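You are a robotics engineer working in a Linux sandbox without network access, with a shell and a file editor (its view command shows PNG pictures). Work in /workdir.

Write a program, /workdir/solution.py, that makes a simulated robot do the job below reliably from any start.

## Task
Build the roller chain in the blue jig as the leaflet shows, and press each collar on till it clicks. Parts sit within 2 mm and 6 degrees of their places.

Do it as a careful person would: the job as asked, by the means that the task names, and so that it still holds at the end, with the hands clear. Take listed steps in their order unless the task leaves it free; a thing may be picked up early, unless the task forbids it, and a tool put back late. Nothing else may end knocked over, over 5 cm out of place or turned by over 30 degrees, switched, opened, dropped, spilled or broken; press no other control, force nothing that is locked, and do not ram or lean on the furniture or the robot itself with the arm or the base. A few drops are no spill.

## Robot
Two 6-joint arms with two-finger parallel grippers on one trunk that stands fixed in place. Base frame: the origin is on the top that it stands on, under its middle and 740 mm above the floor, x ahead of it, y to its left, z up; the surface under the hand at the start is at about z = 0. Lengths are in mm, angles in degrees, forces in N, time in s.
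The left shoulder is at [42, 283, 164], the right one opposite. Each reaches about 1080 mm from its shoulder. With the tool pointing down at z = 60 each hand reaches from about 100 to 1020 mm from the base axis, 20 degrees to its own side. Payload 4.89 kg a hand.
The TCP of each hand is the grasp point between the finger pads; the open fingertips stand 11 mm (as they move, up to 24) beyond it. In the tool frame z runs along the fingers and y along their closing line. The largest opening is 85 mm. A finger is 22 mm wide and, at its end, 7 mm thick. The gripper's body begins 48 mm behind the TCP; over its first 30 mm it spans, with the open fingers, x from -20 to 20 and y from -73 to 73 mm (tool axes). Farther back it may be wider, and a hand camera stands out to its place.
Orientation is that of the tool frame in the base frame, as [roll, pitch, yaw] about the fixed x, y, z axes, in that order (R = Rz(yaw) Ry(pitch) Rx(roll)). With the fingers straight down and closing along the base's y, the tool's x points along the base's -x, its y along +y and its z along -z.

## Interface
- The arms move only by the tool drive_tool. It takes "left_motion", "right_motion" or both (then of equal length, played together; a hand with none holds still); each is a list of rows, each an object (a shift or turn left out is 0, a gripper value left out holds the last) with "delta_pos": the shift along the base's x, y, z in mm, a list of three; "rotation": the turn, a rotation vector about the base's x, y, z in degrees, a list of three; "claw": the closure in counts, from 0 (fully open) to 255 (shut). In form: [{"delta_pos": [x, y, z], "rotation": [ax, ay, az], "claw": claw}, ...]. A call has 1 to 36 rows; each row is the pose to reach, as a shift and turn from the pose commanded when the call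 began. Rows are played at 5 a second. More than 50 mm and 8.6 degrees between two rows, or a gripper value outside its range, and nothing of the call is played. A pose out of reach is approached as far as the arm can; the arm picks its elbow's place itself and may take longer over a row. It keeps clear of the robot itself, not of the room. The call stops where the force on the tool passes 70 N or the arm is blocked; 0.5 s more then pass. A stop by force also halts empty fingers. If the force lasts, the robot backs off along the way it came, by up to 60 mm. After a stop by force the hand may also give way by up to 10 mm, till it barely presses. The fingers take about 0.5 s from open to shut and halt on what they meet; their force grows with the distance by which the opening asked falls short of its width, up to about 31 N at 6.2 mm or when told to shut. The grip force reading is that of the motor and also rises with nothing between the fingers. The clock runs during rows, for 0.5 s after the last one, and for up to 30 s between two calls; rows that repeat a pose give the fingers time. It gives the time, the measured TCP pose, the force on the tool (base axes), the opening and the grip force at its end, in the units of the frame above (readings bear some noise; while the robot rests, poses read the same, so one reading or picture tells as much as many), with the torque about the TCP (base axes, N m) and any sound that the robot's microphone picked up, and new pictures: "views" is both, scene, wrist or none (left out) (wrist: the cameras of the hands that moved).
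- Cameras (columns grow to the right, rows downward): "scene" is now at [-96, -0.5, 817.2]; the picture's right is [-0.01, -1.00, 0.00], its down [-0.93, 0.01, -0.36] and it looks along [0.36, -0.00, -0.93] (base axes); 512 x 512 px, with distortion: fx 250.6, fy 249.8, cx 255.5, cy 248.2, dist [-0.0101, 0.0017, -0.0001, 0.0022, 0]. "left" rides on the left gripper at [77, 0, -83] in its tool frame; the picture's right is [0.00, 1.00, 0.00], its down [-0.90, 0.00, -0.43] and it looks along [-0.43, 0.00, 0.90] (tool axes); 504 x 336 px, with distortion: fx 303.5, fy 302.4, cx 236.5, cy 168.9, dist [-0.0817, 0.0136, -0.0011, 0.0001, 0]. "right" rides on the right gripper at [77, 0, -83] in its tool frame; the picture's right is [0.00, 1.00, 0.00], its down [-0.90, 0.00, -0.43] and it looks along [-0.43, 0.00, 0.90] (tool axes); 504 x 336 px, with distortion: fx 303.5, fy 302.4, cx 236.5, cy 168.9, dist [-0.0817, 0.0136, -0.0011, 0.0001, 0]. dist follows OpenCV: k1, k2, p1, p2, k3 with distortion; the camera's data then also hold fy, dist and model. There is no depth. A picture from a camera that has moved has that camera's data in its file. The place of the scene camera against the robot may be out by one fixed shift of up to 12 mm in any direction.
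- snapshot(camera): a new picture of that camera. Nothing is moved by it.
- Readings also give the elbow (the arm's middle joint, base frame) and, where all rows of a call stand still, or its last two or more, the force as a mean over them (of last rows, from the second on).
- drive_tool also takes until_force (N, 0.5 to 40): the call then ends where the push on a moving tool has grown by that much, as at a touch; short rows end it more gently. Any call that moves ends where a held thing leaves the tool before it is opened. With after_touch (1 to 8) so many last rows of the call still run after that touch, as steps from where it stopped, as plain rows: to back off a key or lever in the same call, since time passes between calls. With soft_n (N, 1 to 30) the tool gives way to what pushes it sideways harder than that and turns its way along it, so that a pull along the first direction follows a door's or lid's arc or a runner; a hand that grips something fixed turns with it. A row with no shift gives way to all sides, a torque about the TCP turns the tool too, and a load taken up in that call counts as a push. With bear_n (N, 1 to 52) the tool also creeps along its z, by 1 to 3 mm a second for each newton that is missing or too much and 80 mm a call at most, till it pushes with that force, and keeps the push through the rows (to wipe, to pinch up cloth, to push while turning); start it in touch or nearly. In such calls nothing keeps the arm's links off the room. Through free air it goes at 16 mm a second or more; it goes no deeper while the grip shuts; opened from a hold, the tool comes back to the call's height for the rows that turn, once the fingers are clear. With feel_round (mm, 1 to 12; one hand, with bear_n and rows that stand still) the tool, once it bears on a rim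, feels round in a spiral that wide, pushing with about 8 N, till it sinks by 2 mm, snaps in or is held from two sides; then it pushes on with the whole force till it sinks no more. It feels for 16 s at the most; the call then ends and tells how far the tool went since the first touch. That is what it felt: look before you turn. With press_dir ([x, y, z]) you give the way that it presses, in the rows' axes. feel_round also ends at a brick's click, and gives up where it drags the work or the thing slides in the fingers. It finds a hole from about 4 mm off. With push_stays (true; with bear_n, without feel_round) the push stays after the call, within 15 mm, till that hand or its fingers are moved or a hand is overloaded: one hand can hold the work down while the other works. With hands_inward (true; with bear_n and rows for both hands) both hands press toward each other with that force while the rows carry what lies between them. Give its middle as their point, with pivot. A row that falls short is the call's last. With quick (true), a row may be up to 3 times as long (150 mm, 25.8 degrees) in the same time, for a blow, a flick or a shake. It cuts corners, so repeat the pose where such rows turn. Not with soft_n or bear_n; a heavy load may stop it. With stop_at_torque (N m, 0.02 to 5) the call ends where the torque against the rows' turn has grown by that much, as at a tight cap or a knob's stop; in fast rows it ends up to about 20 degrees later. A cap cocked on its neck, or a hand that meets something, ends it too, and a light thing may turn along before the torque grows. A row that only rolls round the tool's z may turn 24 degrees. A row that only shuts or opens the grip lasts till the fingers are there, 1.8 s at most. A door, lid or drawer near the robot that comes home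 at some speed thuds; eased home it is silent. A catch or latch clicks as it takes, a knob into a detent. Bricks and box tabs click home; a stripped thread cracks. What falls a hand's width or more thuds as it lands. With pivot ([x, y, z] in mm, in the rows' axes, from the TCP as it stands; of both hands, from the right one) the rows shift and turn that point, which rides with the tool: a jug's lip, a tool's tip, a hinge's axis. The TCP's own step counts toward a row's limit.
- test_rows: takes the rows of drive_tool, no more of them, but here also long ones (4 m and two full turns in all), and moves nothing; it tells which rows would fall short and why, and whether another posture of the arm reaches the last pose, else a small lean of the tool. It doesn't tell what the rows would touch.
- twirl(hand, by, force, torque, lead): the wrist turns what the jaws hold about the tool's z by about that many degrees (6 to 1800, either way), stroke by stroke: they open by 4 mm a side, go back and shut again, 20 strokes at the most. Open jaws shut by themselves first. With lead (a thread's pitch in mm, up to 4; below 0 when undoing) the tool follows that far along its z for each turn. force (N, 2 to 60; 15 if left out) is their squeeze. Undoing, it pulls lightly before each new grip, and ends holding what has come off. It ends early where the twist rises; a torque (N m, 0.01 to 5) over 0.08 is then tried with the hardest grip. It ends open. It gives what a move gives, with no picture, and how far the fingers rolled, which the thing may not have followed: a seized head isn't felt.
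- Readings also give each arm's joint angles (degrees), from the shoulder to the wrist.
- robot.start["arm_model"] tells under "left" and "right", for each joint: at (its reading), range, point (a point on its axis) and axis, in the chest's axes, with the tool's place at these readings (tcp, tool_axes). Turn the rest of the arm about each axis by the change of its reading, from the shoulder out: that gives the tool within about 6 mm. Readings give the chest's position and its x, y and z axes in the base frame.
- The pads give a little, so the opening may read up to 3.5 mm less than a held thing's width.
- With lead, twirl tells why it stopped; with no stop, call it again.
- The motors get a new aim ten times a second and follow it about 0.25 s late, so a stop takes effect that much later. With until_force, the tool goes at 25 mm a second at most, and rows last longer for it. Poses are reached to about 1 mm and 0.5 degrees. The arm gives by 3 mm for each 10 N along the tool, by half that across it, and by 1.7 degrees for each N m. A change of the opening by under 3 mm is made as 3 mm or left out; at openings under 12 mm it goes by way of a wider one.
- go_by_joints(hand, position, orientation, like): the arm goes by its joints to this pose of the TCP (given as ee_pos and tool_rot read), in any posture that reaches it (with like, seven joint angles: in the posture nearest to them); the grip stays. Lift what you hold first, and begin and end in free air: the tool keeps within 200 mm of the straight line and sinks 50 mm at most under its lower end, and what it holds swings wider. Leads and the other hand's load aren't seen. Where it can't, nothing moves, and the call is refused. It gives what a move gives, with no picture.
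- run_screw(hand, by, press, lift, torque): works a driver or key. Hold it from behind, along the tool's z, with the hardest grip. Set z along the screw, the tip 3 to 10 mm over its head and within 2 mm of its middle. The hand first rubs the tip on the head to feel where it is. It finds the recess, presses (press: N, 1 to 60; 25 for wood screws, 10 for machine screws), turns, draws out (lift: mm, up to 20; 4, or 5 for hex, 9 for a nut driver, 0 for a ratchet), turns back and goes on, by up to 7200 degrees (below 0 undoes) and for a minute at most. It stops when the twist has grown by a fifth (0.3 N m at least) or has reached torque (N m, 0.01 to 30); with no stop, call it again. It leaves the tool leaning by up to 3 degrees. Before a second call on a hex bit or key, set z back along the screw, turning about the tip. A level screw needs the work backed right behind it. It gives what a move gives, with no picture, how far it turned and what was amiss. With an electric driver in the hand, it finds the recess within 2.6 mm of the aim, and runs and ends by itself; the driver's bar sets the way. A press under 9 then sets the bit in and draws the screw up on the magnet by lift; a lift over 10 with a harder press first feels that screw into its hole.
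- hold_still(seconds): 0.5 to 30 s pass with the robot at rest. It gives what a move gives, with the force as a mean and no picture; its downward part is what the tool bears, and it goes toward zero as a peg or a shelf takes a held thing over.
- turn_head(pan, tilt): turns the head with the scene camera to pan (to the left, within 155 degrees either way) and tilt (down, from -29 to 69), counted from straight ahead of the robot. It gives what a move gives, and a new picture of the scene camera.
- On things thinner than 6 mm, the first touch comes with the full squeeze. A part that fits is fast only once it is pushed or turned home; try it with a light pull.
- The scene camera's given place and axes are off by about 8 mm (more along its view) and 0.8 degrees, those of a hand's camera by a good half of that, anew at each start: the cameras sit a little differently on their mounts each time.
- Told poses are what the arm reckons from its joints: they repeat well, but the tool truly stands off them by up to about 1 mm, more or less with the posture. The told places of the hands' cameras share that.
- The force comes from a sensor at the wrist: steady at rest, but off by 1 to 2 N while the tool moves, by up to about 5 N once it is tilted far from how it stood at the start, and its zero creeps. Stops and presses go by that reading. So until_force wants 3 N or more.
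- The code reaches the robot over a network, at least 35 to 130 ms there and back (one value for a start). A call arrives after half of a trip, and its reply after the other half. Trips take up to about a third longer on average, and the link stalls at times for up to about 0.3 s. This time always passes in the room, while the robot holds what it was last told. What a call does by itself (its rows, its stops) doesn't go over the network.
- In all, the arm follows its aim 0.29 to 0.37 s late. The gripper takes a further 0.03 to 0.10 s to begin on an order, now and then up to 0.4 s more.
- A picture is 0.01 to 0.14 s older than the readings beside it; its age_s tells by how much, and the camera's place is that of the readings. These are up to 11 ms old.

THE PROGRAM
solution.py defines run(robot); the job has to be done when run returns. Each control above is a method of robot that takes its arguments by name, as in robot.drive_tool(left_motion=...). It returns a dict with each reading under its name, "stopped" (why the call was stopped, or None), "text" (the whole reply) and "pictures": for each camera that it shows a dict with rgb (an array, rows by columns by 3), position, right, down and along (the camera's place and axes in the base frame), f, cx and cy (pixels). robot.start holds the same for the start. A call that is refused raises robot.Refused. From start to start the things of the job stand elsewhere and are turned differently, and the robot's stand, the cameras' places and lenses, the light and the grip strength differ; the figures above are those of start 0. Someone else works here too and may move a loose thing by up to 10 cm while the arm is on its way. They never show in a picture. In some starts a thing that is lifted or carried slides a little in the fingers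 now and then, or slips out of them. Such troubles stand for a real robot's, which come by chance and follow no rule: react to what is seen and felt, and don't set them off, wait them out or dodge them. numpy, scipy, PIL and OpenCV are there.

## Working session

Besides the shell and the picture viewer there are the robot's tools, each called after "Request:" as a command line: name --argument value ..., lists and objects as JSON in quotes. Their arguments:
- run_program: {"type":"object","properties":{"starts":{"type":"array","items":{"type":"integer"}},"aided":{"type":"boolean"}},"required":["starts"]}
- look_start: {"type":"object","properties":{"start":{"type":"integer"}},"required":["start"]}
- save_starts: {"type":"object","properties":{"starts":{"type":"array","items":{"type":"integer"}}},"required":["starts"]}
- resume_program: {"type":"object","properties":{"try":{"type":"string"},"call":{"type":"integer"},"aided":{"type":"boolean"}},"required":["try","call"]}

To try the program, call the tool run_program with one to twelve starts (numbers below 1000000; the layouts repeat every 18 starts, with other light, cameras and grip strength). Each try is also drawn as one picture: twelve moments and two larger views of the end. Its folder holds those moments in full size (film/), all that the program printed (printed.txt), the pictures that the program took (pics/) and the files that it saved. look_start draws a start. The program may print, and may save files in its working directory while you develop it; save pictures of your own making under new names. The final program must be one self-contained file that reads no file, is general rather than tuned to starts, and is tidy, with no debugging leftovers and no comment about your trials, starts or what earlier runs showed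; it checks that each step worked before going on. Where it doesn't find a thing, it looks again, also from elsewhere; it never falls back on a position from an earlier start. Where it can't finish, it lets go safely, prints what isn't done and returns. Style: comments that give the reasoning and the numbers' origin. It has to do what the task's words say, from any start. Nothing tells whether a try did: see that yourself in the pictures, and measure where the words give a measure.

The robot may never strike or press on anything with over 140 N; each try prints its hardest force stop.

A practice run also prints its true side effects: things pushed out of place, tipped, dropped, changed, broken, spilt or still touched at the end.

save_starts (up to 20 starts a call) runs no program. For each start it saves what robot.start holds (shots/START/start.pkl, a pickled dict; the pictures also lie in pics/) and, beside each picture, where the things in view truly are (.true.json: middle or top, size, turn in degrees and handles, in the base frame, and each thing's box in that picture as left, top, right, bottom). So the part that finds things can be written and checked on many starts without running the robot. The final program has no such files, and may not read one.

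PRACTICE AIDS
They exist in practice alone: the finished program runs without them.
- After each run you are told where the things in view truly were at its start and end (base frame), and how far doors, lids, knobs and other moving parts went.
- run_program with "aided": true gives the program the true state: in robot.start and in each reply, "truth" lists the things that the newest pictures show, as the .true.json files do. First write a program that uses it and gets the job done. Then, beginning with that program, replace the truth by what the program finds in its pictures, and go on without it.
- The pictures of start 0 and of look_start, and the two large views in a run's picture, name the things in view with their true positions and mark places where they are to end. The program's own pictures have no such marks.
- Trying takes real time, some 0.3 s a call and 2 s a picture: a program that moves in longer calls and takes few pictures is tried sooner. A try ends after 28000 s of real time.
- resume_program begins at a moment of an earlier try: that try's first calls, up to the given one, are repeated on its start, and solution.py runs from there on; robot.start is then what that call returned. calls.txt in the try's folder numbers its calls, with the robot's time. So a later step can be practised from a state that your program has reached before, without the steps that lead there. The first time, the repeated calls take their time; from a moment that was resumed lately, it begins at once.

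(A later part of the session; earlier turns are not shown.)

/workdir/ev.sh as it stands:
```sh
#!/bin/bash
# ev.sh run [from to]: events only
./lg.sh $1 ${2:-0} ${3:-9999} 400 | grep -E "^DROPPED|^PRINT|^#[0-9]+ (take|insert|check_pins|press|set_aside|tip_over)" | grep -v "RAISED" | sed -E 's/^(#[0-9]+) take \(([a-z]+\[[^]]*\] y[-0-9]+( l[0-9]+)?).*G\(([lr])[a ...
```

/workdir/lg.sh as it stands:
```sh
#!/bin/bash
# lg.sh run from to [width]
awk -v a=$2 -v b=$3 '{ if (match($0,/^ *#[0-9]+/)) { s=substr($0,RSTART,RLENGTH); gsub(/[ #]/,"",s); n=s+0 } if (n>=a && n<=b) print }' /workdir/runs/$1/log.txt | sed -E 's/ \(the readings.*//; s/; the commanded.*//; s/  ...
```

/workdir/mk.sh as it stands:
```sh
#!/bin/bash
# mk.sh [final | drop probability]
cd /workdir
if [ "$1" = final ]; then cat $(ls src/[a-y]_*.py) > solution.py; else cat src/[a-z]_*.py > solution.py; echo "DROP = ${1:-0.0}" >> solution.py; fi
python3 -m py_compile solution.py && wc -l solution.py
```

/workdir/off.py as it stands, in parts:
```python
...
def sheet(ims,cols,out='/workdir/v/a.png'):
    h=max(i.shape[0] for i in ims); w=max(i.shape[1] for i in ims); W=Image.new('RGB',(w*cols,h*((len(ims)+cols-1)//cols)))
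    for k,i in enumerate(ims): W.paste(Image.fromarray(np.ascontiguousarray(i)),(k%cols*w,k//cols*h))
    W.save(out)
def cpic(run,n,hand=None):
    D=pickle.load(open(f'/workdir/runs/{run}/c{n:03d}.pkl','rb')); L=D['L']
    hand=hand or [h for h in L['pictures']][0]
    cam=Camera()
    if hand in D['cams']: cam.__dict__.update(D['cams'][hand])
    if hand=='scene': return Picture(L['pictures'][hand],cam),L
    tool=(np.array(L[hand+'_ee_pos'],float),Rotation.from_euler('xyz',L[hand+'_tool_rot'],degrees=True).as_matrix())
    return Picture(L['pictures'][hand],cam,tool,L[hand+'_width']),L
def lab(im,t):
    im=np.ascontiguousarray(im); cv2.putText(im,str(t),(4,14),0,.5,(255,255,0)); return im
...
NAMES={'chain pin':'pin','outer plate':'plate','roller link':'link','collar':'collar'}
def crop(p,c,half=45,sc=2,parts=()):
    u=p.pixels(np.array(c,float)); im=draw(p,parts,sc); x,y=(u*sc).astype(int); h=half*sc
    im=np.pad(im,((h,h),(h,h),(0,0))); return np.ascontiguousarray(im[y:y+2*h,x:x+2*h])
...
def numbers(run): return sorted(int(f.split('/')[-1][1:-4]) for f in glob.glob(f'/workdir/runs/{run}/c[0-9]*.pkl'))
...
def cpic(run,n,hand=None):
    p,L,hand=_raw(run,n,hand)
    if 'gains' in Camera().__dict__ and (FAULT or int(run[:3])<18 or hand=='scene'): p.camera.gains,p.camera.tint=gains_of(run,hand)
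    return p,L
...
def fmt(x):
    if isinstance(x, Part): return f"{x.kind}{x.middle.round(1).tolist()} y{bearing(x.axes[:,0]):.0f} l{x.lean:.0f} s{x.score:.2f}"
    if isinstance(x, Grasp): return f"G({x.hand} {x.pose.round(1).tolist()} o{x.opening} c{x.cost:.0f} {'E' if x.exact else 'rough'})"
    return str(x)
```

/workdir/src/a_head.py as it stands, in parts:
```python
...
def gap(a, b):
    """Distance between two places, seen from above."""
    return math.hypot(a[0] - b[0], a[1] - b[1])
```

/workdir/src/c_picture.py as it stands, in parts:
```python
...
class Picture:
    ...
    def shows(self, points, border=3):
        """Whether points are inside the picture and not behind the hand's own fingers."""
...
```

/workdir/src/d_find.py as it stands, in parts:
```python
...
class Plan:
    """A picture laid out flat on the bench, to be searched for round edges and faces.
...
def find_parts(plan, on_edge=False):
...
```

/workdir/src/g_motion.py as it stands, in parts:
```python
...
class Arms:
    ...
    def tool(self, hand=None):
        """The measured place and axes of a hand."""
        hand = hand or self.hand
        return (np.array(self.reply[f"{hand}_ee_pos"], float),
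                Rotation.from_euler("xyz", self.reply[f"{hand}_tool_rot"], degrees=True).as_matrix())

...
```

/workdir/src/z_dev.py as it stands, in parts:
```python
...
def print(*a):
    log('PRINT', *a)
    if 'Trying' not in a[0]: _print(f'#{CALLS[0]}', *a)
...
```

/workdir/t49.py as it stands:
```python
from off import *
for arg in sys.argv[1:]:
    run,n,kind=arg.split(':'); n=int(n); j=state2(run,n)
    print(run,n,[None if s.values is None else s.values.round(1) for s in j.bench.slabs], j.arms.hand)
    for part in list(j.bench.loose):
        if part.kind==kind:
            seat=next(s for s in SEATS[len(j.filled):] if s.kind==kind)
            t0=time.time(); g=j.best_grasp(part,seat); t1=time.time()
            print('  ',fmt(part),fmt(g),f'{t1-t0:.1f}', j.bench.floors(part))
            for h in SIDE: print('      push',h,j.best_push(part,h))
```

```bash
cd /workdir && ls runs/032_start130/s*.gz | xargs -n1 basename | tr '\n' ' '; ./ev.sh 032_start130 | tail -8 | cut -c1-150; n=$(ls runs/032_start130/s*.gz | tail -1 | sed 's/.*\/s0*//; s/.pkl.gz//'); python3 t49.py 032_start130:$n:plate 2>&1 | cut -c1-220
```

```text
s145.pkl.gz s176.pkl.gz s181.pkl.gz s185.pkl.gz s189.pkl.gz s193.pkl.gz s197.pkl.gz s201.pkl.gz s205.pkl.gz s209.pkl.gz s213.pkl.gz s217.pkl.gz s221.pkl.gz s225.pkl.gz s229.pkl.gz s233.pkl.gz s237.pkl.gz s241.pkl.gz s245.pkl.gz s249.pkl.gz s253.pkl.gz s257.pkl.gz s261.pkl.gz s265.pkl.gz s269.pkl.gz s273.pkl.gz s277.pkl.gz s281.pkl.gz s285.pkl.gz s289.pkl.gz s293.pkl.gz   ! stopped in row 18 (left hand): the arm was blocked (arm near the robot's body)
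      3   ! stopped in row 14 (left hand): the arm was blocked (arm near the robot's body)
  ! stopped in row 15 (left hand): the arm was blocked (arm near the robot's body)
     15   ! stopped in row 14 (left hand): the arm was blocked (arm near the robot's body)
  ! stopped in row 15 (left hand): the arm was blocked (arm near the robot's body)
      2   ! stopped in row 14 (left hand): the arm was blocked (arm near the robot's body)
PRINT Giving up, as a plate couldn't be put in.
PRINT Not done: 1 plate(s) not put in, 4 collar(s) not put in.
032_start130 293 [array([ 224.6, -291.2,  178.3]), array([314.3, 205.3,   0.1])] left
   plate[121.8, -288.5, 2.1] y-88 l0 s0.90 None 0.1 {0.0, np.float64(8.0), 42.0, np.float64(16.0)}
      push right (inf, None, None)
      push left (np.float64(117.77141562027845), array([ 117.79, -241.25,   27.6 ,    2.46,   20.  ]), array([  0.77, -17.98,   0.  ]))
```

```bash
cd /workdir && ./mk.sh 0.3 && awk 'length>120' src/[a-y]_*.py
```

```text
2132 solution.py
```

Request:
run_program --starts '[154,155,156,157,159,160,161,166,167,172,173,175]' --aided true

```text
start 154: the program ran to its end; ended at 723 s after 256 calls; force stops 0; side effects: none; picture: runs/044_start154/film.png
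truly, at the start (base frame, mm): outer plate middle [225.0, -428.0, 18.0], turned -75.0 degrees; outer plate middle [268.0, -416.0, 18.0], turned -75.0 degrees; chain pin middle [170.0, 192.0, 22.0], turned -96.0 degrees; outer plate middle [310.0, -405.0, 18.0], turned -75.0 degrees; outer plate middle [353.0, -393.0, 18.0], turned -75.0 degrees; roller link middle [328.0, -162.0, 10.0], turned 78.0 degrees; roller link middle [79.0, -89.0, 10.0], turned -139.0 degrees; roller link middle [402.0, -226.0, 10.0], turned 121.0 degrees; collar middle [393.0, -94.0, 5.0], turned -178.0 degrees; collar middle [255.0, -159.0, 19.0], turned 96.0 degrees; collar middle [258.0, -239.0, 19.0], turned 70.0 degrees; plate rest middle [289.0, -410.0, 8.0], turned -75.0 degrees; leaflet middle [586.0, -139.0, 133.0], turned -88.0 degrees; white pin board middle [315.0, 105.0, 9.0], turned -90.0 degrees
truly, at the end (base frame, mm): chain pin middle [265.0, -165.0, 32.0], turned -43.0 degrees; outer plate middle [265.0, -90.0, 40.0], turned -90.0 degrees; outer plate middle [265.0, -190.0, 40.0], turned -90.0 degrees; chain pin middle [265.0, -65.0, 32.0], turned -96.0 degrees; outer plate middle [265.0, -90.0, 16.0], turned -90.0 degrees; chain pin middle [265.0, -115.0, 32.0], turned -31.0 degrees; outer plate middle [265.0, -190.0, 16.0], turned -90.0 degrees; roller link middle [265.0, -240.0, 28.0], turned 90.0 degrees; roller link middle [265.0, -40.0, 28.0], turned -90.0 degrees; roller link middle [265.0, -140.0, 28.0], turned 90.0 degrees; collar middle [265.0, -65.0, 47.0], turned 11.0 degrees; collar middle [265.0, -115.0, 47.0], turned -178.0 degrees; collar middle [265.0, -215.0, 47.0], turned 97.0 degrees; collar middle [265.0, -165.0, 47.0], turned 71.0 degrees
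#256 The chain is built, and every collar clicked.
time 722.6 calls 256

start 155: the program ran to its end; ended at 1487 s after 498 calls; force stops 0; side effects: none; picture: runs/044_start155/film.png
truly, at the start (base frame, mm): outer plate middle [244.0, -561.0, 18.0], turned -71.0 degrees; outer plate middle [286.0, -546.0, 18.0], turned -71.0 degrees; outer plate middle [327.0, -532.0, 18.0], turned -71.0 degrees; chain pin middle [498.0, 12.0, 22.0], turned 93.0 degrees; outer plate middle [369.0, -517.0, 18.0], turned -71.0 degrees; roller link middle [365.0, -224.0, 10.0], turned -161.0 degrees; roller link middle [44.0, -132.0, 10.0], turned -142.0 degrees; roller link middle [170.0, -356.0, 10.0], turned -90.0 degrees; collar middle [233.0, -353.0, 8.0], turned 88.0 degrees; leaflet middle [556.0, -291.0, 133.0], turned -86.0 degrees; white pin board middle [315.0, 5.0, 9.0], turned -90.0 degrees; plate rest middle [306.0, -539.0, 8.0], turned -71.0 degrees; sanding pad middle [375.0, 185.0, 13.0]; dish middle [268.0, 190.0, 8.0], turned -90.0 degrees
truly, at the end (base frame, mm): outer plate middle [265.0, -190.0, 40.0], turned 90.0 degrees; outer plate middle [266.0, -290.0, 40.0], turned -90.0 degrees; chain pin middle [266.0, -315.0, 32.0], turned 12.0 degrees; outer plate middle [266.0, -290.0, 16.0], turned -90.0 degrees; outer plate middle [266.0, -190.0, 16.0], turned -90.0 degrees; roller link middle [266.0, -340.0, 28.0], turned -90.0 degrees; roller link middle [265.0, -240.0, 28.0], turned -90.0 degrees; roller link middle [265.0, -140.0, 28.0], turned -90.0 degrees; collar middle [266.0, -315.0, 47.0], turned 131.0 degrees
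#498 The chain is built, and every collar clicked.
time 1486.6 calls 498

start 156: the program ran to its end; ended at 1224 s after 420 calls; force stops 0; side effects: none; picture: runs/044_start156/film.png
truly, at the start (base frame, mm): chain pin middle [322.0, -120.0, 22.0], turned -129.0 degrees; chain pin middle [415.0, 125.0, 22.0], turned -79.0 degrees; outer plate middle [207.0, -303.0, 18.0], turned -100.0 degrees; chain pin middle [263.0, 78.0, 22.0], turned 54.0 degrees; outer plate middle [251.0, -310.0, 18.0], turned -100.0 degrees; chain pin middle [300.0, 20.0, 22.0], turned 22.0 degrees; outer plate middle [294.0, -317.0, 18.0], turned -100.0 degrees; roller link middle [162.0, -25.0, 10.0], turned 16.0 degrees; roller link middle [392.0, -188.0, 10.0], turned 98.0 degrees; roller link middle [198.0, 62.0, 10.0], turned -173.0 degrees; collar middle [377.0, -92.0, 5.0], turned -106.0 degrees; leaflet middle [575.0, -91.0, 133.0], turned -85.0 degrees; plate rest middle [229.0, -306.0, 8.0], turned -100.0 degrees; white pin board middle [315.0, 155.0, 9.0], turned -90.0 degrees
truly, at the end (base frame, mm): chain pin middle [265.0, -115.0, 32.0], turned -130.0 degrees; outer plate middle [266.0, -40.0, 40.0], turned -90.0 degrees; chain pin middle [265.0, -65.0, 32.0], turned -79.0 degrees; outer plate middle [265.0, -140.0, 40.0], turned -90.0 degrees; chain pin middle [265.0, -15.0, 32.0], turned 57.0 degrees; outer plate middle [265.0, -140.0, 16.0], turned -90.0 degrees; outer plate middle [265.0, -40.0, 16.0], turned -90.0 degrees; roller link middle [265.0, -190.0, 28.0], turned 90.0 degrees; roller link middle [265.0, 10.0, 28.0], turned 90.0 degrees; roller link middle [266.0, -90.0, 28.0], turned -90.0 degrees; collar middle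 [265.0, -15.0, 47.0], turned -167.0 degrees; collar middle [265.0, -165.0, 47.0], turned 66.0 degrees; collar middle [265.0, -115.0, 47.0], turned -79.0 degrees; collar middle [265.0, -65.0, 47.0], turned -106.0 degrees
#420 The chain is built, and every collar clicked.
time 1223.5 calls 420

start 157: the program ran to its end; ended at 842 s after 277 calls; force stops 0; side effects: none; picture: runs/044_start157/film.png
truly, at the start (base frame, mm): chain pin middle [252.0, 275.0, 22.0], turned -16.0 degrees; outer plate middle [209.0, -299.0, 18.0], turned -76.0 degrees; chain pin middle [125.0, 86.0, 22.0], turned 97.0 degrees; outer plate middle [251.0, -288.0, 18.0], turned -76.0 degrees; chain pin middle [402.0, 198.0, 22.0], turned -9.0 degrees; outer plate middle [294.0, -277.0, 18.0], turned -76.0 degrees; chain pin middle [46.0, 235.0, 22.0], turned -53.0 degrees; outer plate middle [336.0, -266.0, 18.0], turned -76.0 degrees; roller link middle [138.0, -29.0, 10.0], turned 177.0 degrees; roller link middle [339.0, -60.0, 10.0], turned -30.0 degrees; roller link middle [109.0, -119.0, 10.0], turned 166.0 degrees; collar middle [333.0, 222.0, 17.0], turned 19.0 degrees; collar middle [367.0, 90.0, 5.0], turned -8.0 degrees; leaflet middle [512.0, -124.0, 133.0], turned -88.0 degrees; leaflet middle [579.0, 520.0, 133.0], turned -90.0 degrees; sanding pad middle [325.0, 385.0, 13.0]
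truly, at the end (base frame, mm): chain pin middle [215.0, 35.0, 32.0], turned -16.0 degrees; outer plate middle [215.0, -91.0, 40.0], turned -90.0 degrees; outer plate middle [215.0, 10.0, 16.0], turned -90.0 degrees; outer plate middle [215.0, -90.0, 16.0], turned -90.0 degrees; outer plate middle [215.0, 9.0, 40.0], turned -90.0 degrees; roller link middle [215.0, 60.0, 28.0], turned -90.0 degrees; roller link middle [215.0, -41.0, 28.0], turned -90.0 degrees; roller link middle [215.0, -140.0, 28.0], turned 90.0 degrees; collar middle [215.0, 35.0, 47.0], turned 17.0 degrees; collar middle [215.0, -65.0, 47.0], turned 7.0 degrees; collar middle [215.0, -16.0, 47.0], turned 75.0 degrees; collar middle [215.0, -115.0, 47.0], turned 155.0 degrees
#277 The chain is built, and every collar clicked.
time 842.0 calls 277

start 159: the program ran to its end; ended at 932 s after 328 calls; force stops 1, the hardest at 70 N; side effects: none; picture: runs/044_start159/film.png
truly, at the start (base frame, mm): outer plate middle [255.0, -378.0, 18.0], turned -124.0 degrees; outer plate middle [292.0, -402.0, 18.0], turned -124.0 degrees; outer plate middle [328.0, -427.0, 18.0], turned -124.0 degrees; roller link middle [341.0, -189.0, 10.0], turned 92.0 degrees; roller link middle [405.0, -145.0, 10.0], turned -111.0 degrees; roller link middle [151.0, -203.0, 10.0], turned -2.0 degrees; leaflet middle [564.0, -8.0, 133.0], turned -92.0 degrees; plate rest middle [274.0, -390.0, 8.0], turned -124.0 degrees; white pin board middle [315.0, 155.0, 9.0], turned -90.0 degrees; sanding pad middle [375.0, 335.0, 13.0]; leaflet middle [629.0, 470.0, 133.0], turned -90.0 degrees
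truly, at the end (base frame, mm): chain pin middle [265.0, -115.0, 32.0], turned 27.0 degrees; outer plate middle [265.0, -40.0, 40.0], turned -90.0 degrees; chain pin middle [265.0, -65.0, 32.0], turned -60.0 degrees; outer plate middle [265.0, -40.0, 16.0], turned -90.0 degrees; outer plate middle [265.0, -140.0, 40.0], turned -90.0 degrees; chain pin middle [265.0, -15.0, 32.0], turned -54.0 degrees; outer plate middle [265.0, -140.0, 16.0], turned -90.0 degrees; roller link middle [265.0, 10.0, 28.0], turned 90.0 degrees; roller link middle [265.0, -90.0, 28.0], turned -90.0 degrees; roller link middle [265.0, -190.0, 28.0], turned -90.0 degrees; collar middle [265.0, -65.0, 47.0], turned -135.0 degrees; collar middle [265.0, -115.0, 47.0], turned 126.0 degrees; collar middle [265.0, -15.0, 47.0], turned 126.0 degrees; collar middle [265.0, -165.0, 47.0], turned -99.0 degrees
#328 The chain is built, and every collar clicked.
time 932.3 calls 328

start 160: the program ran to its end; ended at 1334 s after 331 calls; force stops 0; side effects: none; picture: runs/044_start160/film.png
truly, at the start (base frame, mm): chain pin middle [380.0, 60.0, 22.0], turned 6.0 degrees; outer plate middle [258.0, -365.0, 18.0], turned -61.0 degrees; chain pin middle [154.0, 65.0, 22.0], turned -7.0 degrees; outer plate middle [297.0, -344.0, 18.0], turned -61.0 degrees; chain pin middle [338.0, 87.0, 22.0], turned 96.0 degrees; outer plate middle [335.0, -322.0, 18.0], turned -61.0 degrees; chain pin middle [100.0, 72.0, 22.0], turned -20.0 degrees; outer plate middle [373.0, -301.0, 18.0], turned -61.0 degrees; roller link middle [158.0, -200.0, 10.0], turned 40.0 degrees; roller link middle [177.0, -105.0, 10.0], turned -63.0 degrees; roller link middle [474.0, -333.0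, 10.0], turned -125.0 degrees; collar middle [436.0, 270.0, 5.0], turned -89.0 degrees; collar middle [72.0, 178.0, 5.0], turned 26.0 degrees; collar middle [344.0, -17.0, 5.0], turned 35.0 degrees; leaflet middle [559.0, -13.0, 133.0], turned -90.0 degrees; plate rest middle [316.0, -333.0, 8.0], turned -61.0 degrees
truly, at the end (base frame, mm): chain pin middle [265.0, -65.0, 32.0], turned 9.0 degrees; outer plate middle [265.0, -90.0, 40.0], turned -90.0 degrees; chain pin middle [265.0, -115.0, 32.0], turned -8.0 degrees; outer plate middle [280.0, -229.0, 2.0], turned -39.0 degrees; chain pin middle [265.0, -15.0, 32.0], turned 97.0 degrees; outer plate middle [266.0, -90.0, 16.0], turned -90.0 degrees; outer plate middle [265.0, 10.0, 16.0], turned -90.0 degrees; roller link middle [265.0, 60.0, 28.0], turned 90.0 degrees; roller link middle [265.0, -40.0, 28.0], turned -90.0 degrees; roller link middle [265.0, -140.0, 28.0], turned -90.0 degrees; collar middle [436.0, 270.0, 5.0], turned -89.0 degrees; collar middle [206.0, 34.0, 5.0], turned 67.0 degrees; collar middle [72.0, 178.0, 5.0], turned 26.0 degrees; collar middle [344.0, -17.0, 5.0], turned 35.0 degrees
#328 Giving up, as no plate was found.
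#331 Not done: 1 plate(s) not put in, 4 collar(s) not put in.
time 1334.1 calls 331

start 161: the program ran to its end; ended at 702 s after 247 calls; force stops 0; side effects: none; picture: runs/044_start161/film.png
truly, at the start (base frame, mm): outer plate middle [217.0, -297.0, 18.0], turned -70.0 degrees; outer plate middle [259.0, -282.0, 18.0], turned -70.0 degrees; outer plate middle [300.0, -267.0, 18.0], turned -70.0 degrees; outer plate middle [341.0, -251.0, 18.0], turned -70.0 degrees; roller link middle [99.0, 172.0, 10.0], turned 58.0 degrees; roller link middle [358.0, -129.0, 10.0], turned -59.0 degrees; roller link middle [407.0, -406.0, 10.0], turned -18.0 degrees; leaflet middle [553.0, -63.0, 133.0], turned -94.0 degrees; leaflet middle [629.0, 520.0, 133.0], turned -90.0 degrees; sanding pad middle [375.0, 385.0, 13.0]; white pin board middle [315.0, 205.0, 9.0], turned -90.0 degrees
truly, at the end (base frame, mm): outer plate middle [266.0, 10.0, 40.0], turned -90.0 degrees; outer plate middle [266.0, -90.0, 40.0], turned -90.0 degrees; chain pin middle [265.0, 35.0, 32.0], turned -90.0 degrees; outer plate middle [265.0, 10.0, 16.0], turned -90.0 degrees; outer plate middle [265.0, -90.0, 16.0], turned -90.0 degrees; roller link middle [265.0, 60.0, 28.0], turned 90.0 degrees; roller link middle [266.0, -140.0, 28.0], turned -90.0 degrees; roller link middle [266.0, -40.0, 28.0], turned -90.0 degrees; collar middle [265.0, -115.0, 47.0], turned -151.0 degrees; collar middle [265.0, -15.0, 47.0], turned 111.0 degrees; collar middle [265.0, -65.0, 47.0], turned 12.0 degrees; collar middle [266.0, 34.0, 47.0], turned -107.0 degrees
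#247 The chain is built, and every collar clicked.
time 701.8 calls 247

start 166: the program ran to its end; ended at 679 s after 226 calls; force stops 0; side effects: none; picture: runs/044_start166/film.png
truly, at the start (base frame, mm): chain pin middle [345.0, 269.0, 22.0], turned -55.0 degrees; outer plate middle [158.0, -289.0, 18.0], turned -92.0 degrees; chain pin middle [156.0, 258.0, 22.0], turned 76.0 degrees; outer plate middle [202.0, -290.0, 18.0], turned -92.0 degrees; chain pin middle [481.0, 216.0, 22.0], turned -33.0 degrees; outer plate middle [246.0, -291.0, 18.0], turned -92.0 degrees; chain pin middle [350.0, 44.0, 22.0], turned -75.0 degrees; outer plate middle [290.0, -293.0, 18.0], turned -92.0 degrees; roller link middle [97.0, -109.0, 10.0], turned 96.0 degrees; roller link middle [370.0, -40.0, 10.0], turned 175.0 degrees; roller link middle [467.0, -382.0, 10.0], turned -70.0 degrees; collar middle [202.0, 170.0, 5.0], turned -153.0 degrees; collar middle [174.0, -89.0, 5.0], turned -38.0 degrees; leaflet middle [572.0, -95.0, 133.0], turned -100.0 degrees; white pin board middle [315.0, 205.0, 9.0], turned -90.0 degrees; sanding pad middle [375.0, 385.0, 13.0]
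truly, at the end (base frame, mm): chain pin middle [265.0, 35.0, 32.0], turned -55.0 degrees; outer plate middle [266.0, 10.0, 40.0], turned -90.0 degrees; chain pin middle [265.0, -15.0, 32.0], turned 78.0 degrees; outer plate middle [266.0, -90.0, 40.0], turned -90.0 degrees; chain pin middle [265.0, -65.0, 32.0], turned -32.0 degrees; outer plate middle [266.0, 10.0, 16.0], turned -90.0 degrees; outer plate middle [266.0, -90.0, 16.0], turned -90.0 degrees; roller link middle [266.0, -40.0, 28.0], turned 90.0 degrees; roller link middle [265.0, -140.0, 28.0], turned 90.0 degrees; roller link middle [265.0, 60.0, 28.0], turned -89.0 degrees; collar middle [265.0, -65.0, 47.0], turned -153.0 degrees; collar middle [265.0, -115.0, 47.0], turned -39.0 degrees; collar middle [265.0, -15.0, 47.0], turned -17.0 degrees; collar middle [265.0, 35.0, 47.0], turned 136.0 degrees
#226 The chain is built, and every collar clicked.
time 679.0 calls 226

start 167: the program ran to its end; ended at 985 s after 346 calls; force stops 0; side effects: none; picture: runs/044_start167/film.png
truly, at the start (base frame, mm): outer plate middle [231.0, -399.0, 18.0], turned -100.0 degrees; outer plate middle [275.0, -406.0, 18.0], turned -100.0 degrees; chain pin middle [472.0, 61.0, 22.0], turned -54.0 degrees; outer plate middle [318.0, -414.0, 18.0], turned -100.0 degrees; outer plate middle [361.0, -421.0, 18.0], turned -100.0 degrees; roller link middle [350.0, 11.0, 10.0], turned 154.0 degrees; roller link middle [68.0, -83.0, 10.0], turned -129.0 degrees; roller link middle [373.0, -147.0, 10.0], turned -10.0 degrees; collar middle [269.0, -129.0, 19.0], turned -68.0 degrees; collar middle [263.0, -216.0, 19.0], turned -137.0 degrees; collar middle [334.0, -196.0, 5.0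], turned -134.0 degrees; leaflet middle [550.0, -198.0, 133.0], turned -88.0 degrees; plate rest middle [296.0, -410.0, 8.0], turned -100.0 degrees; white pin board middle [315.0, 105.0, 9.0], turned -90.0 degrees; sanding pad middle [375.0, 285.0, 13.0]
truly, at the end (base frame, mm): outer plate middle [265.0, -90.0, 40.0], turned -90.0 degrees; chain pin middle [265.0, -165.0, 32.0], turned 142.0 degrees; outer plate middle [265.0, -90.0, 16.0], turned -90.0 degrees; chain pin middle [265.0, -65.0, 32.0], turned -54.0 degrees; outer plate middle [265.0, -190.0, 16.0], turned -90.0 degrees; chain pin middle [265.0, -115.0, 32.0], turned -125.0 degrees; outer plate middle [265.0, -190.0, 40.0], turned -90.0 degrees; roller link middle [265.0, -140.0, 28.0], turned 90.0 degrees; roller link middle [265.0, -40.0, 28.0], turned -90.0 degrees; roller link middle [265.0, -240.0, 28.0], turned -90.0 degrees; collar middle [265.0, -215.0, 47.0], turned -65.0 degrees; collar middle [265.0, -115.0, 47.0], turned 73.0 degrees; collar middle [265.0, -65.0, 47.0], turned 137.0 degrees; collar middle [265.0, -165.0, 47.0], turned -134.0 degrees
#346 The chain is built, and every collar clicked.
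time 985.0 calls 346

start 172: the program ran to its end; ended at 926 s after 327 calls; force stops 0; side effects: none; picture: runs/044_start172/film.png
truly, at the start (base frame, mm): chain pin middle [372.0, -32.0, 22.0], turned -43.0 degrees; outer plate middle [225.0, -428.0, 18.0], turned -75.0 degrees; chain pin middle [324.0, -76.0, 22.0], turned -143.0 degrees; outer plate middle [268.0, -416.0, 18.0], turned -75.0 degrees; outer plate middle [310.0, -405.0, 18.0], turned -75.0 degrees; outer plate middle [353.0, -393.0, 18.0], turned -75.0 degrees; roller link middle [328.0, -162.0, 10.0], turned 78.0 degrees; roller link middle [79.0, -89.0, 10.0], turned -139.0 degrees; roller link middle [402.0, -226.0, 10.0], turned 121.0 degrees; collar middle [393.0, -94.0, 5.0], turned -178.0 degrees; collar middle [255.0, -159.0, 19.0], turned 96.0 degrees; collar middle [258.0, -239.0, 19.0], turned 70.0 degrees; plate rest middle [289.0, -410.0, 8.0], turned -75.0 degrees; leaflet middle [586.0, -139.0, 133.0], turned -88.0 degrees; white pin board middle [315.0, 105.0, 9.0], turned -90.0 degrees
truly, at the end (base frame, mm): chain pin middle [265.0, -165.0, 32.0], turned -50.0 degrees; outer plate middle [265.0, -90.0, 40.0], turned -90.0 degrees; outer plate middle [265.0, -190.0, 16.0], turned -90.0 degrees; chain pin middle [265.0, -65.0, 32.0], turned -95.0 degrees; outer plate middle [265.0, -90.0, 16.0], turned -90.0 degrees; chain pin middle [265.0, -115.0, 32.0], turned -31.0 degrees; outer plate middle [265.0, -190.0, 40.0], turned -90.0 degrees; roller link middle [265.0, -240.0, 28.0], turned 90.0 degrees; roller link middle [265.0, -40.0, 28.0], turned -90.0 degrees; roller link middle [265.0, -140.0, 28.0], turned 90.0 degrees; collar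 middle [265.0, -65.0, 47.0], turned 11.0 degrees; collar middle [265.0, -115.0, 47.0], turned -178.0 degrees; collar middle [265.0, -215.0, 47.0], turned 98.0 degrees; collar middle [265.0, -165.0, 47.0], turned 71.0 degrees
#327 The chain is built, and every collar clicked.
time 926.5 calls 327

start 173: the program ran to its end; ended at 891 s after 315 calls; force stops 0; side effects: none; picture: runs/044_start173/film.png
truly, at the start (base frame, mm): outer plate middle [244.0, -561.0, 18.0], turned -71.0 degrees; outer plate middle [285.0, -546.0, 18.0], turned -71.0 degrees; outer plate middle [327.0, -532.0, 18.0], turned -71.0 degrees; chain pin middle [498.0, 12.0, 22.0], turned 93.0 degrees; outer plate middle [369.0, -517.0, 18.0], turned -71.0 degrees; roller link middle [365.0, -224.0, 10.0], turned -161.0 degrees; roller link middle [44.0, -132.0, 10.0], turned -142.0 degrees; roller link middle [170.0, -356.0, 10.0], turned -90.0 degrees; collar middle [233.0, -353.0, 8.0], turned 88.0 degrees; plate rest middle [306.0, -539.0, 8.0], turned -71.0 degrees; leaflet middle [556.0, -291.0, 133.0], turned -86.0 degrees; white pin board middle [315.0, 5.0, 9.0], turned -90.0 degrees; sanding pad middle [375.0, 185.0, 13.0]; leaflet middle [629.0, 320.0, 133.0], turned -90.0 degrees
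truly, at the end (base frame, mm): outer plate middle [265.0, -191.0, 40.0], turned -90.0 degrees; chain pin middle [265.0, -165.0, 32.0], turned 105.0 degrees; outer plate middle [265.0, -291.0, 40.0], turned -90.0 degrees; chain pin middle [265.0, -265.0, 32.0], turned 12.0 degrees; outer plate middle [265.0, -290.0, 16.0], turned -90.0 degrees; chain pin middle [265.0, -215.0, 32.0], turned 93.0 degrees; outer plate middle [265.0, -190.0, 16.0], turned -90.0 degrees; roller link middle [265.0, -340.0, 28.0], turned -90.0 degrees; roller link middle [265.0, -241.0, 28.0], turned -90.0 degrees; roller link middle [265.0, -140.0, 28.0], turned -90.0 degrees; collar middle [265.0, -265.0, 47.0], turned -132.0 degrees; collar middle [265.0, -215.0, 47.0], turned 137.0 degrees; collar middle [265.0, -165.0, 47.0], turned 53.0 degrees
#315 The chain is built, and every collar clicked.
time 890.8 calls 315

start 175: the program ran to its end; ended at 733 s after 249 calls; force stops 0; side effects: none; picture: runs/044_start175/film.png
truly, at the start (base frame, mm): chain pin middle [252.0, 275.0, 22.0], turned -16.0 degrees; outer plate middle [209.0, -299.0, 18.0], turned -76.0 degrees; chain pin middle [125.0, 86.0, 22.0], turned 97.0 degrees; outer plate middle [251.0, -288.0, 18.0], turned -76.0 degrees; chain pin middle [402.0, 198.0, 22.0], turned -9.0 degrees; outer plate middle [294.0, -277.0, 18.0], turned -76.0 degrees; chain pin middle [46.0, 235.0, 22.0], turned -53.0 degrees; outer plate middle [336.0, -266.0, 18.0], turned -76.0 degrees; roller link middle [138.0, -29.0, 10.0], turned 177.0 degrees; roller link middle [339.0, -60.0, 10.0], turned -30.0 degrees; roller link middle [109.0, -119.0, 10.0], turned 166.0 degrees; collar middle [333.0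, 222.0, 17.0], turned 19.0 degrees; collar middle [367.0, 90.0, 5.0], turned -8.0 degrees; collar middle [248.0, 125.0, 9.0], turned 154.0 degrees; leaflet middle [512.0, -124.0, 133.0], turned -88.0 degrees; leaflet middle [579.0, 520.0, 133.0], turned -90.0 degrees
truly, at the end (base frame, mm): chain pin middle [215.0, 35.0, 32.0], turned -14.0 degrees; outer plate middle [215.0, 10.0, 40.0], turned -90.0 degrees; chain pin middle [215.0, -115.0, 32.0], turned 81.0 degrees; outer plate middle [215.0, -91.0, 40.0], turned -90.0 degrees; chain pin middle [215.0, -65.0, 32.0], turned -10.0 degrees; outer plate middle [215.0, 10.0, 16.0], turned -90.0 degrees; chain pin middle [215.0, -15.0, 32.0], turned -53.0 degrees; outer plate middle [215.0, -90.0, 16.0], turned -90.0 degrees; roller link middle [215.0, 60.0, 28.0], turned -90.0 degrees; roller link middle [215.0, -41.0, 28.0], turned -90.0 degrees; roller link middle [215.0, -140.0, 28.0], turned 90.0 degrees; collar middle [215.0, 35.0, 47.0], turned 18.0 degrees; collar middle [215.0, -15.0, 47.0], turned -15.0 degrees; collar middle [215.0, -115.0, 47.0], turned 165.0 degrees; collar middle [215.0, -65.0, 47.0], turned -19.0 degrees
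#249 The chain is built, and every collar clicked.
time 733.4 calls 249
```

```bash
cd /workdir; ./ev.sh 044_start160 100 | cut -c1-200 | tail -32; s=159; n=$(grep -E "passed its limit" runs/044_start$s/log.txt | head -1 | awk '{print substr($1,2)}'); echo "== $s $n"; ./lg.sh 044_start$s $((n-4)) $((n+1)) 220 | grep -v "look_at"; cat > t57.py <<'E'
from off import *
run=sys.argv[1]; n0=int(sys.argv[2]); c=[float(v) for v in sys.argv[3].split(',')]; ims=[]
for n in numbers(run):
    if n<n0: continue
    p,L=cpic(run,n)
    for t in L['truth']:
        if t['name'] in NAMES and gap(t['centre'],c)<25 and p.shows(np.array([t['centre']],float),20)[0]:
            plan=Plan(p); F=[q for q in find_parts(plan,True) if gap(q.middle,t['centre'])<30 and q.score>.5]
            print(n,t['centre'],t['yaw'],t['tilt'],p.tool[0].round(),[fmt(q) for q in F])
            if len(ims)<15: ims.append(lab(crop(p,t['centre'],45,3,F),n))
    if len(ims)>=15: break
sheet(ims,5)
E
python3 t57.py 044_start160 200 280,-229 | cut -c1-250
```

```text
#103 IN plate 50
#108 take link[473.9, -332.4, 10.2] y55 r -125.2, 0 o31 c1 E
#114 IN link -100
#122 take link[176.9, -105.5, 10.2] y117 l 297.4, -0 o31 c0 E
#128 IN link 0
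#133 take link[157.9, -199.5, 10.1] y-140 l -139.8, -0 o31 c1 E
#139 IN link 100
#144 take plate[297.4, -344, 18.2] y-61 l 299.4, -0 o31 c0 E
DROPPED plate [([266, -90, 16], -90, 0)]
  ! the part slipped out of the fingers.
#155 check_pins
#161 take plate[258.7, -365.6, 18.2] y119 l 299.4, -0 o31 c0 E
#167 IN plate -50
#172 take plate[280.6, -234.8, 18.2] y124 l -52, 10.7 o31 c86 rough
DROPPED plate [([280, -229, 2], -39, 0)]
  ! the part slipped out of the fingers.
#179 check_pins
      6   ! the plate isn't where it was.
PRINT Giving up, as no plate was found.
PRINT Not done: 1 plate(s) not put in, 4 collar(s) not put in.
== 159 87
   #83 t277 r n6 [328.6, -426.8, 40.3] y56 w30.8 F[-1.2, -0.1, 0]
   #84 t278 r n4 [328.7, -426.8, 40.4] y56 w18.4
#84 take (plate[329, -426.3, 18.2] y-124 s0.98, plate[-50, 0, 16.2] y0 s1.00) -> plate[-0, 0, 22.2] y-180 l180 s0.97 G(right [328.4, -426.5, 39.8, 55.9, -0] o31 c1 E)
   #85 t282 r n14 [265.1, -138.8, 93.2] y90 w18.4   PIC
#85 has_slid () -> False
   #86 t283 r n3 [265, -139, 84.5] y90 w18.4
   #87 t287 r n18 [265.7, -139, 39.9] y90 w18.4 F[-1, 0.5, -0.5] TOUCH  stopped in row 18 (right hand): the force on the tool passed its limit at 70 N
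#87 insert (plate[-50, 0, 16.2] y0 s1.00) RAISED Trouble('stopped in row 18 (right hand): the force on the tool passed its limit at 70 N
PRINT Trying again, as stopped in row 18 (right hand): the force on the tool passed its limit at 70 N
   #88 t289 r n4 [265.6, -139.1, 89.7] y90 w18.4
201 [280.0, -229.0, 2.0] -39.0 0 [ 120. -283.  220.] ['link[266.5, -231.3, 10.1] y-39 l0 s0.74', 'link[267.8, -230.6, 11.9] y132 l90 s0.55']
202 [280.0, -229.0, 2.0] -39.0 0 [ 331. -347.  220.] ['link[279.8, -232.2, 3.3] y140 l5 s0.93']
204 [280.0, -229.0, 2.0] -39.0 0 [259. -28. 219.] ['plate[280.3, -228.5, 2.2] y141 l0 s0.89', 'plate[273.4, -217.0, 18.1] y141 l0 s0.73']
207 [280.0, -229.0, 2.0] -39.0 0 [ 120. -284.  220.] ['link[271.3, -226.2, 10.1] y141 l0 s0.77']
211 [280.0, -229.0, 2.0] -39.0 0 [ 190. -283.  220.] ['link[271.5, -227.5, 10.1] y141 l0 s0.80']
214 [280.0, -229.0, 2.0] -39.0 0 [ 330. -157.  221.] ['plate[280.9, -228.7, 2.2] y142 l0 s0.99', 'plate[286.5, -223.6, 18.1] y141 l0 s0.72']
219 [280.0, -229.0, 2.0] -39.0 0 [120.  37. 219.] ['plate[263.3, -213.1, 11.9] y133 l90 s0.57']
230 [280.0, -229.0, 2.0] -39.0 0 [ 281. -229.  190.] ['link[278.9, -233.0, 10.1] y141 l0 s0.68']
232 [280.0, -229.0, 2.0] -39.0 0 [ 260. -284.  220.] ['link[280.6, -236.9, 10.1] y141 l0 s0.72', 'link[280.1, -237.2, 11.2] y138 l8 s0.93']
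233 [280.0, -229.0, 2.0] -39.0 0 [ 261. -221.  220.] ['link[274.9, -228.6, 10.1] y141 l0 s0.57']
234 [280.0, -229.0, 2.0] -39.0 0 [ 260. -156.  220.] ['plate[280.4, -228.9, 2.2] y142 l0 s0.99', 'plate[274.1, -224.4, 18.1] y141 l0 s0.73']
236 [280.0, -229.0, 2.0] -39.0 0 [190. -92. 220.] ['plate[280.4, -228.6, 2.2] y142 l0 s0.85', 'plate[270.9, -217.2, 18.1] y141 l0 s0.76']
237 [280.0, -229.0, 2.0] -39.0 0 [ 189. -283.  220.] ['link[274.5, -226.4, 10.1] y141 l0 s0.75']
238 [280.0, -229.0, 2.0] -39.0 0 [ 260. -412.  219.] []
239 [280.0, -229.0, 2.0] -39.0 0 [ 259. -348.  220.] ['link[284.2, -238.4, 10.1] y142 l0 s0.74', 'link[280.2, -232.4, 11.9] y135 l90 s0.54']
```

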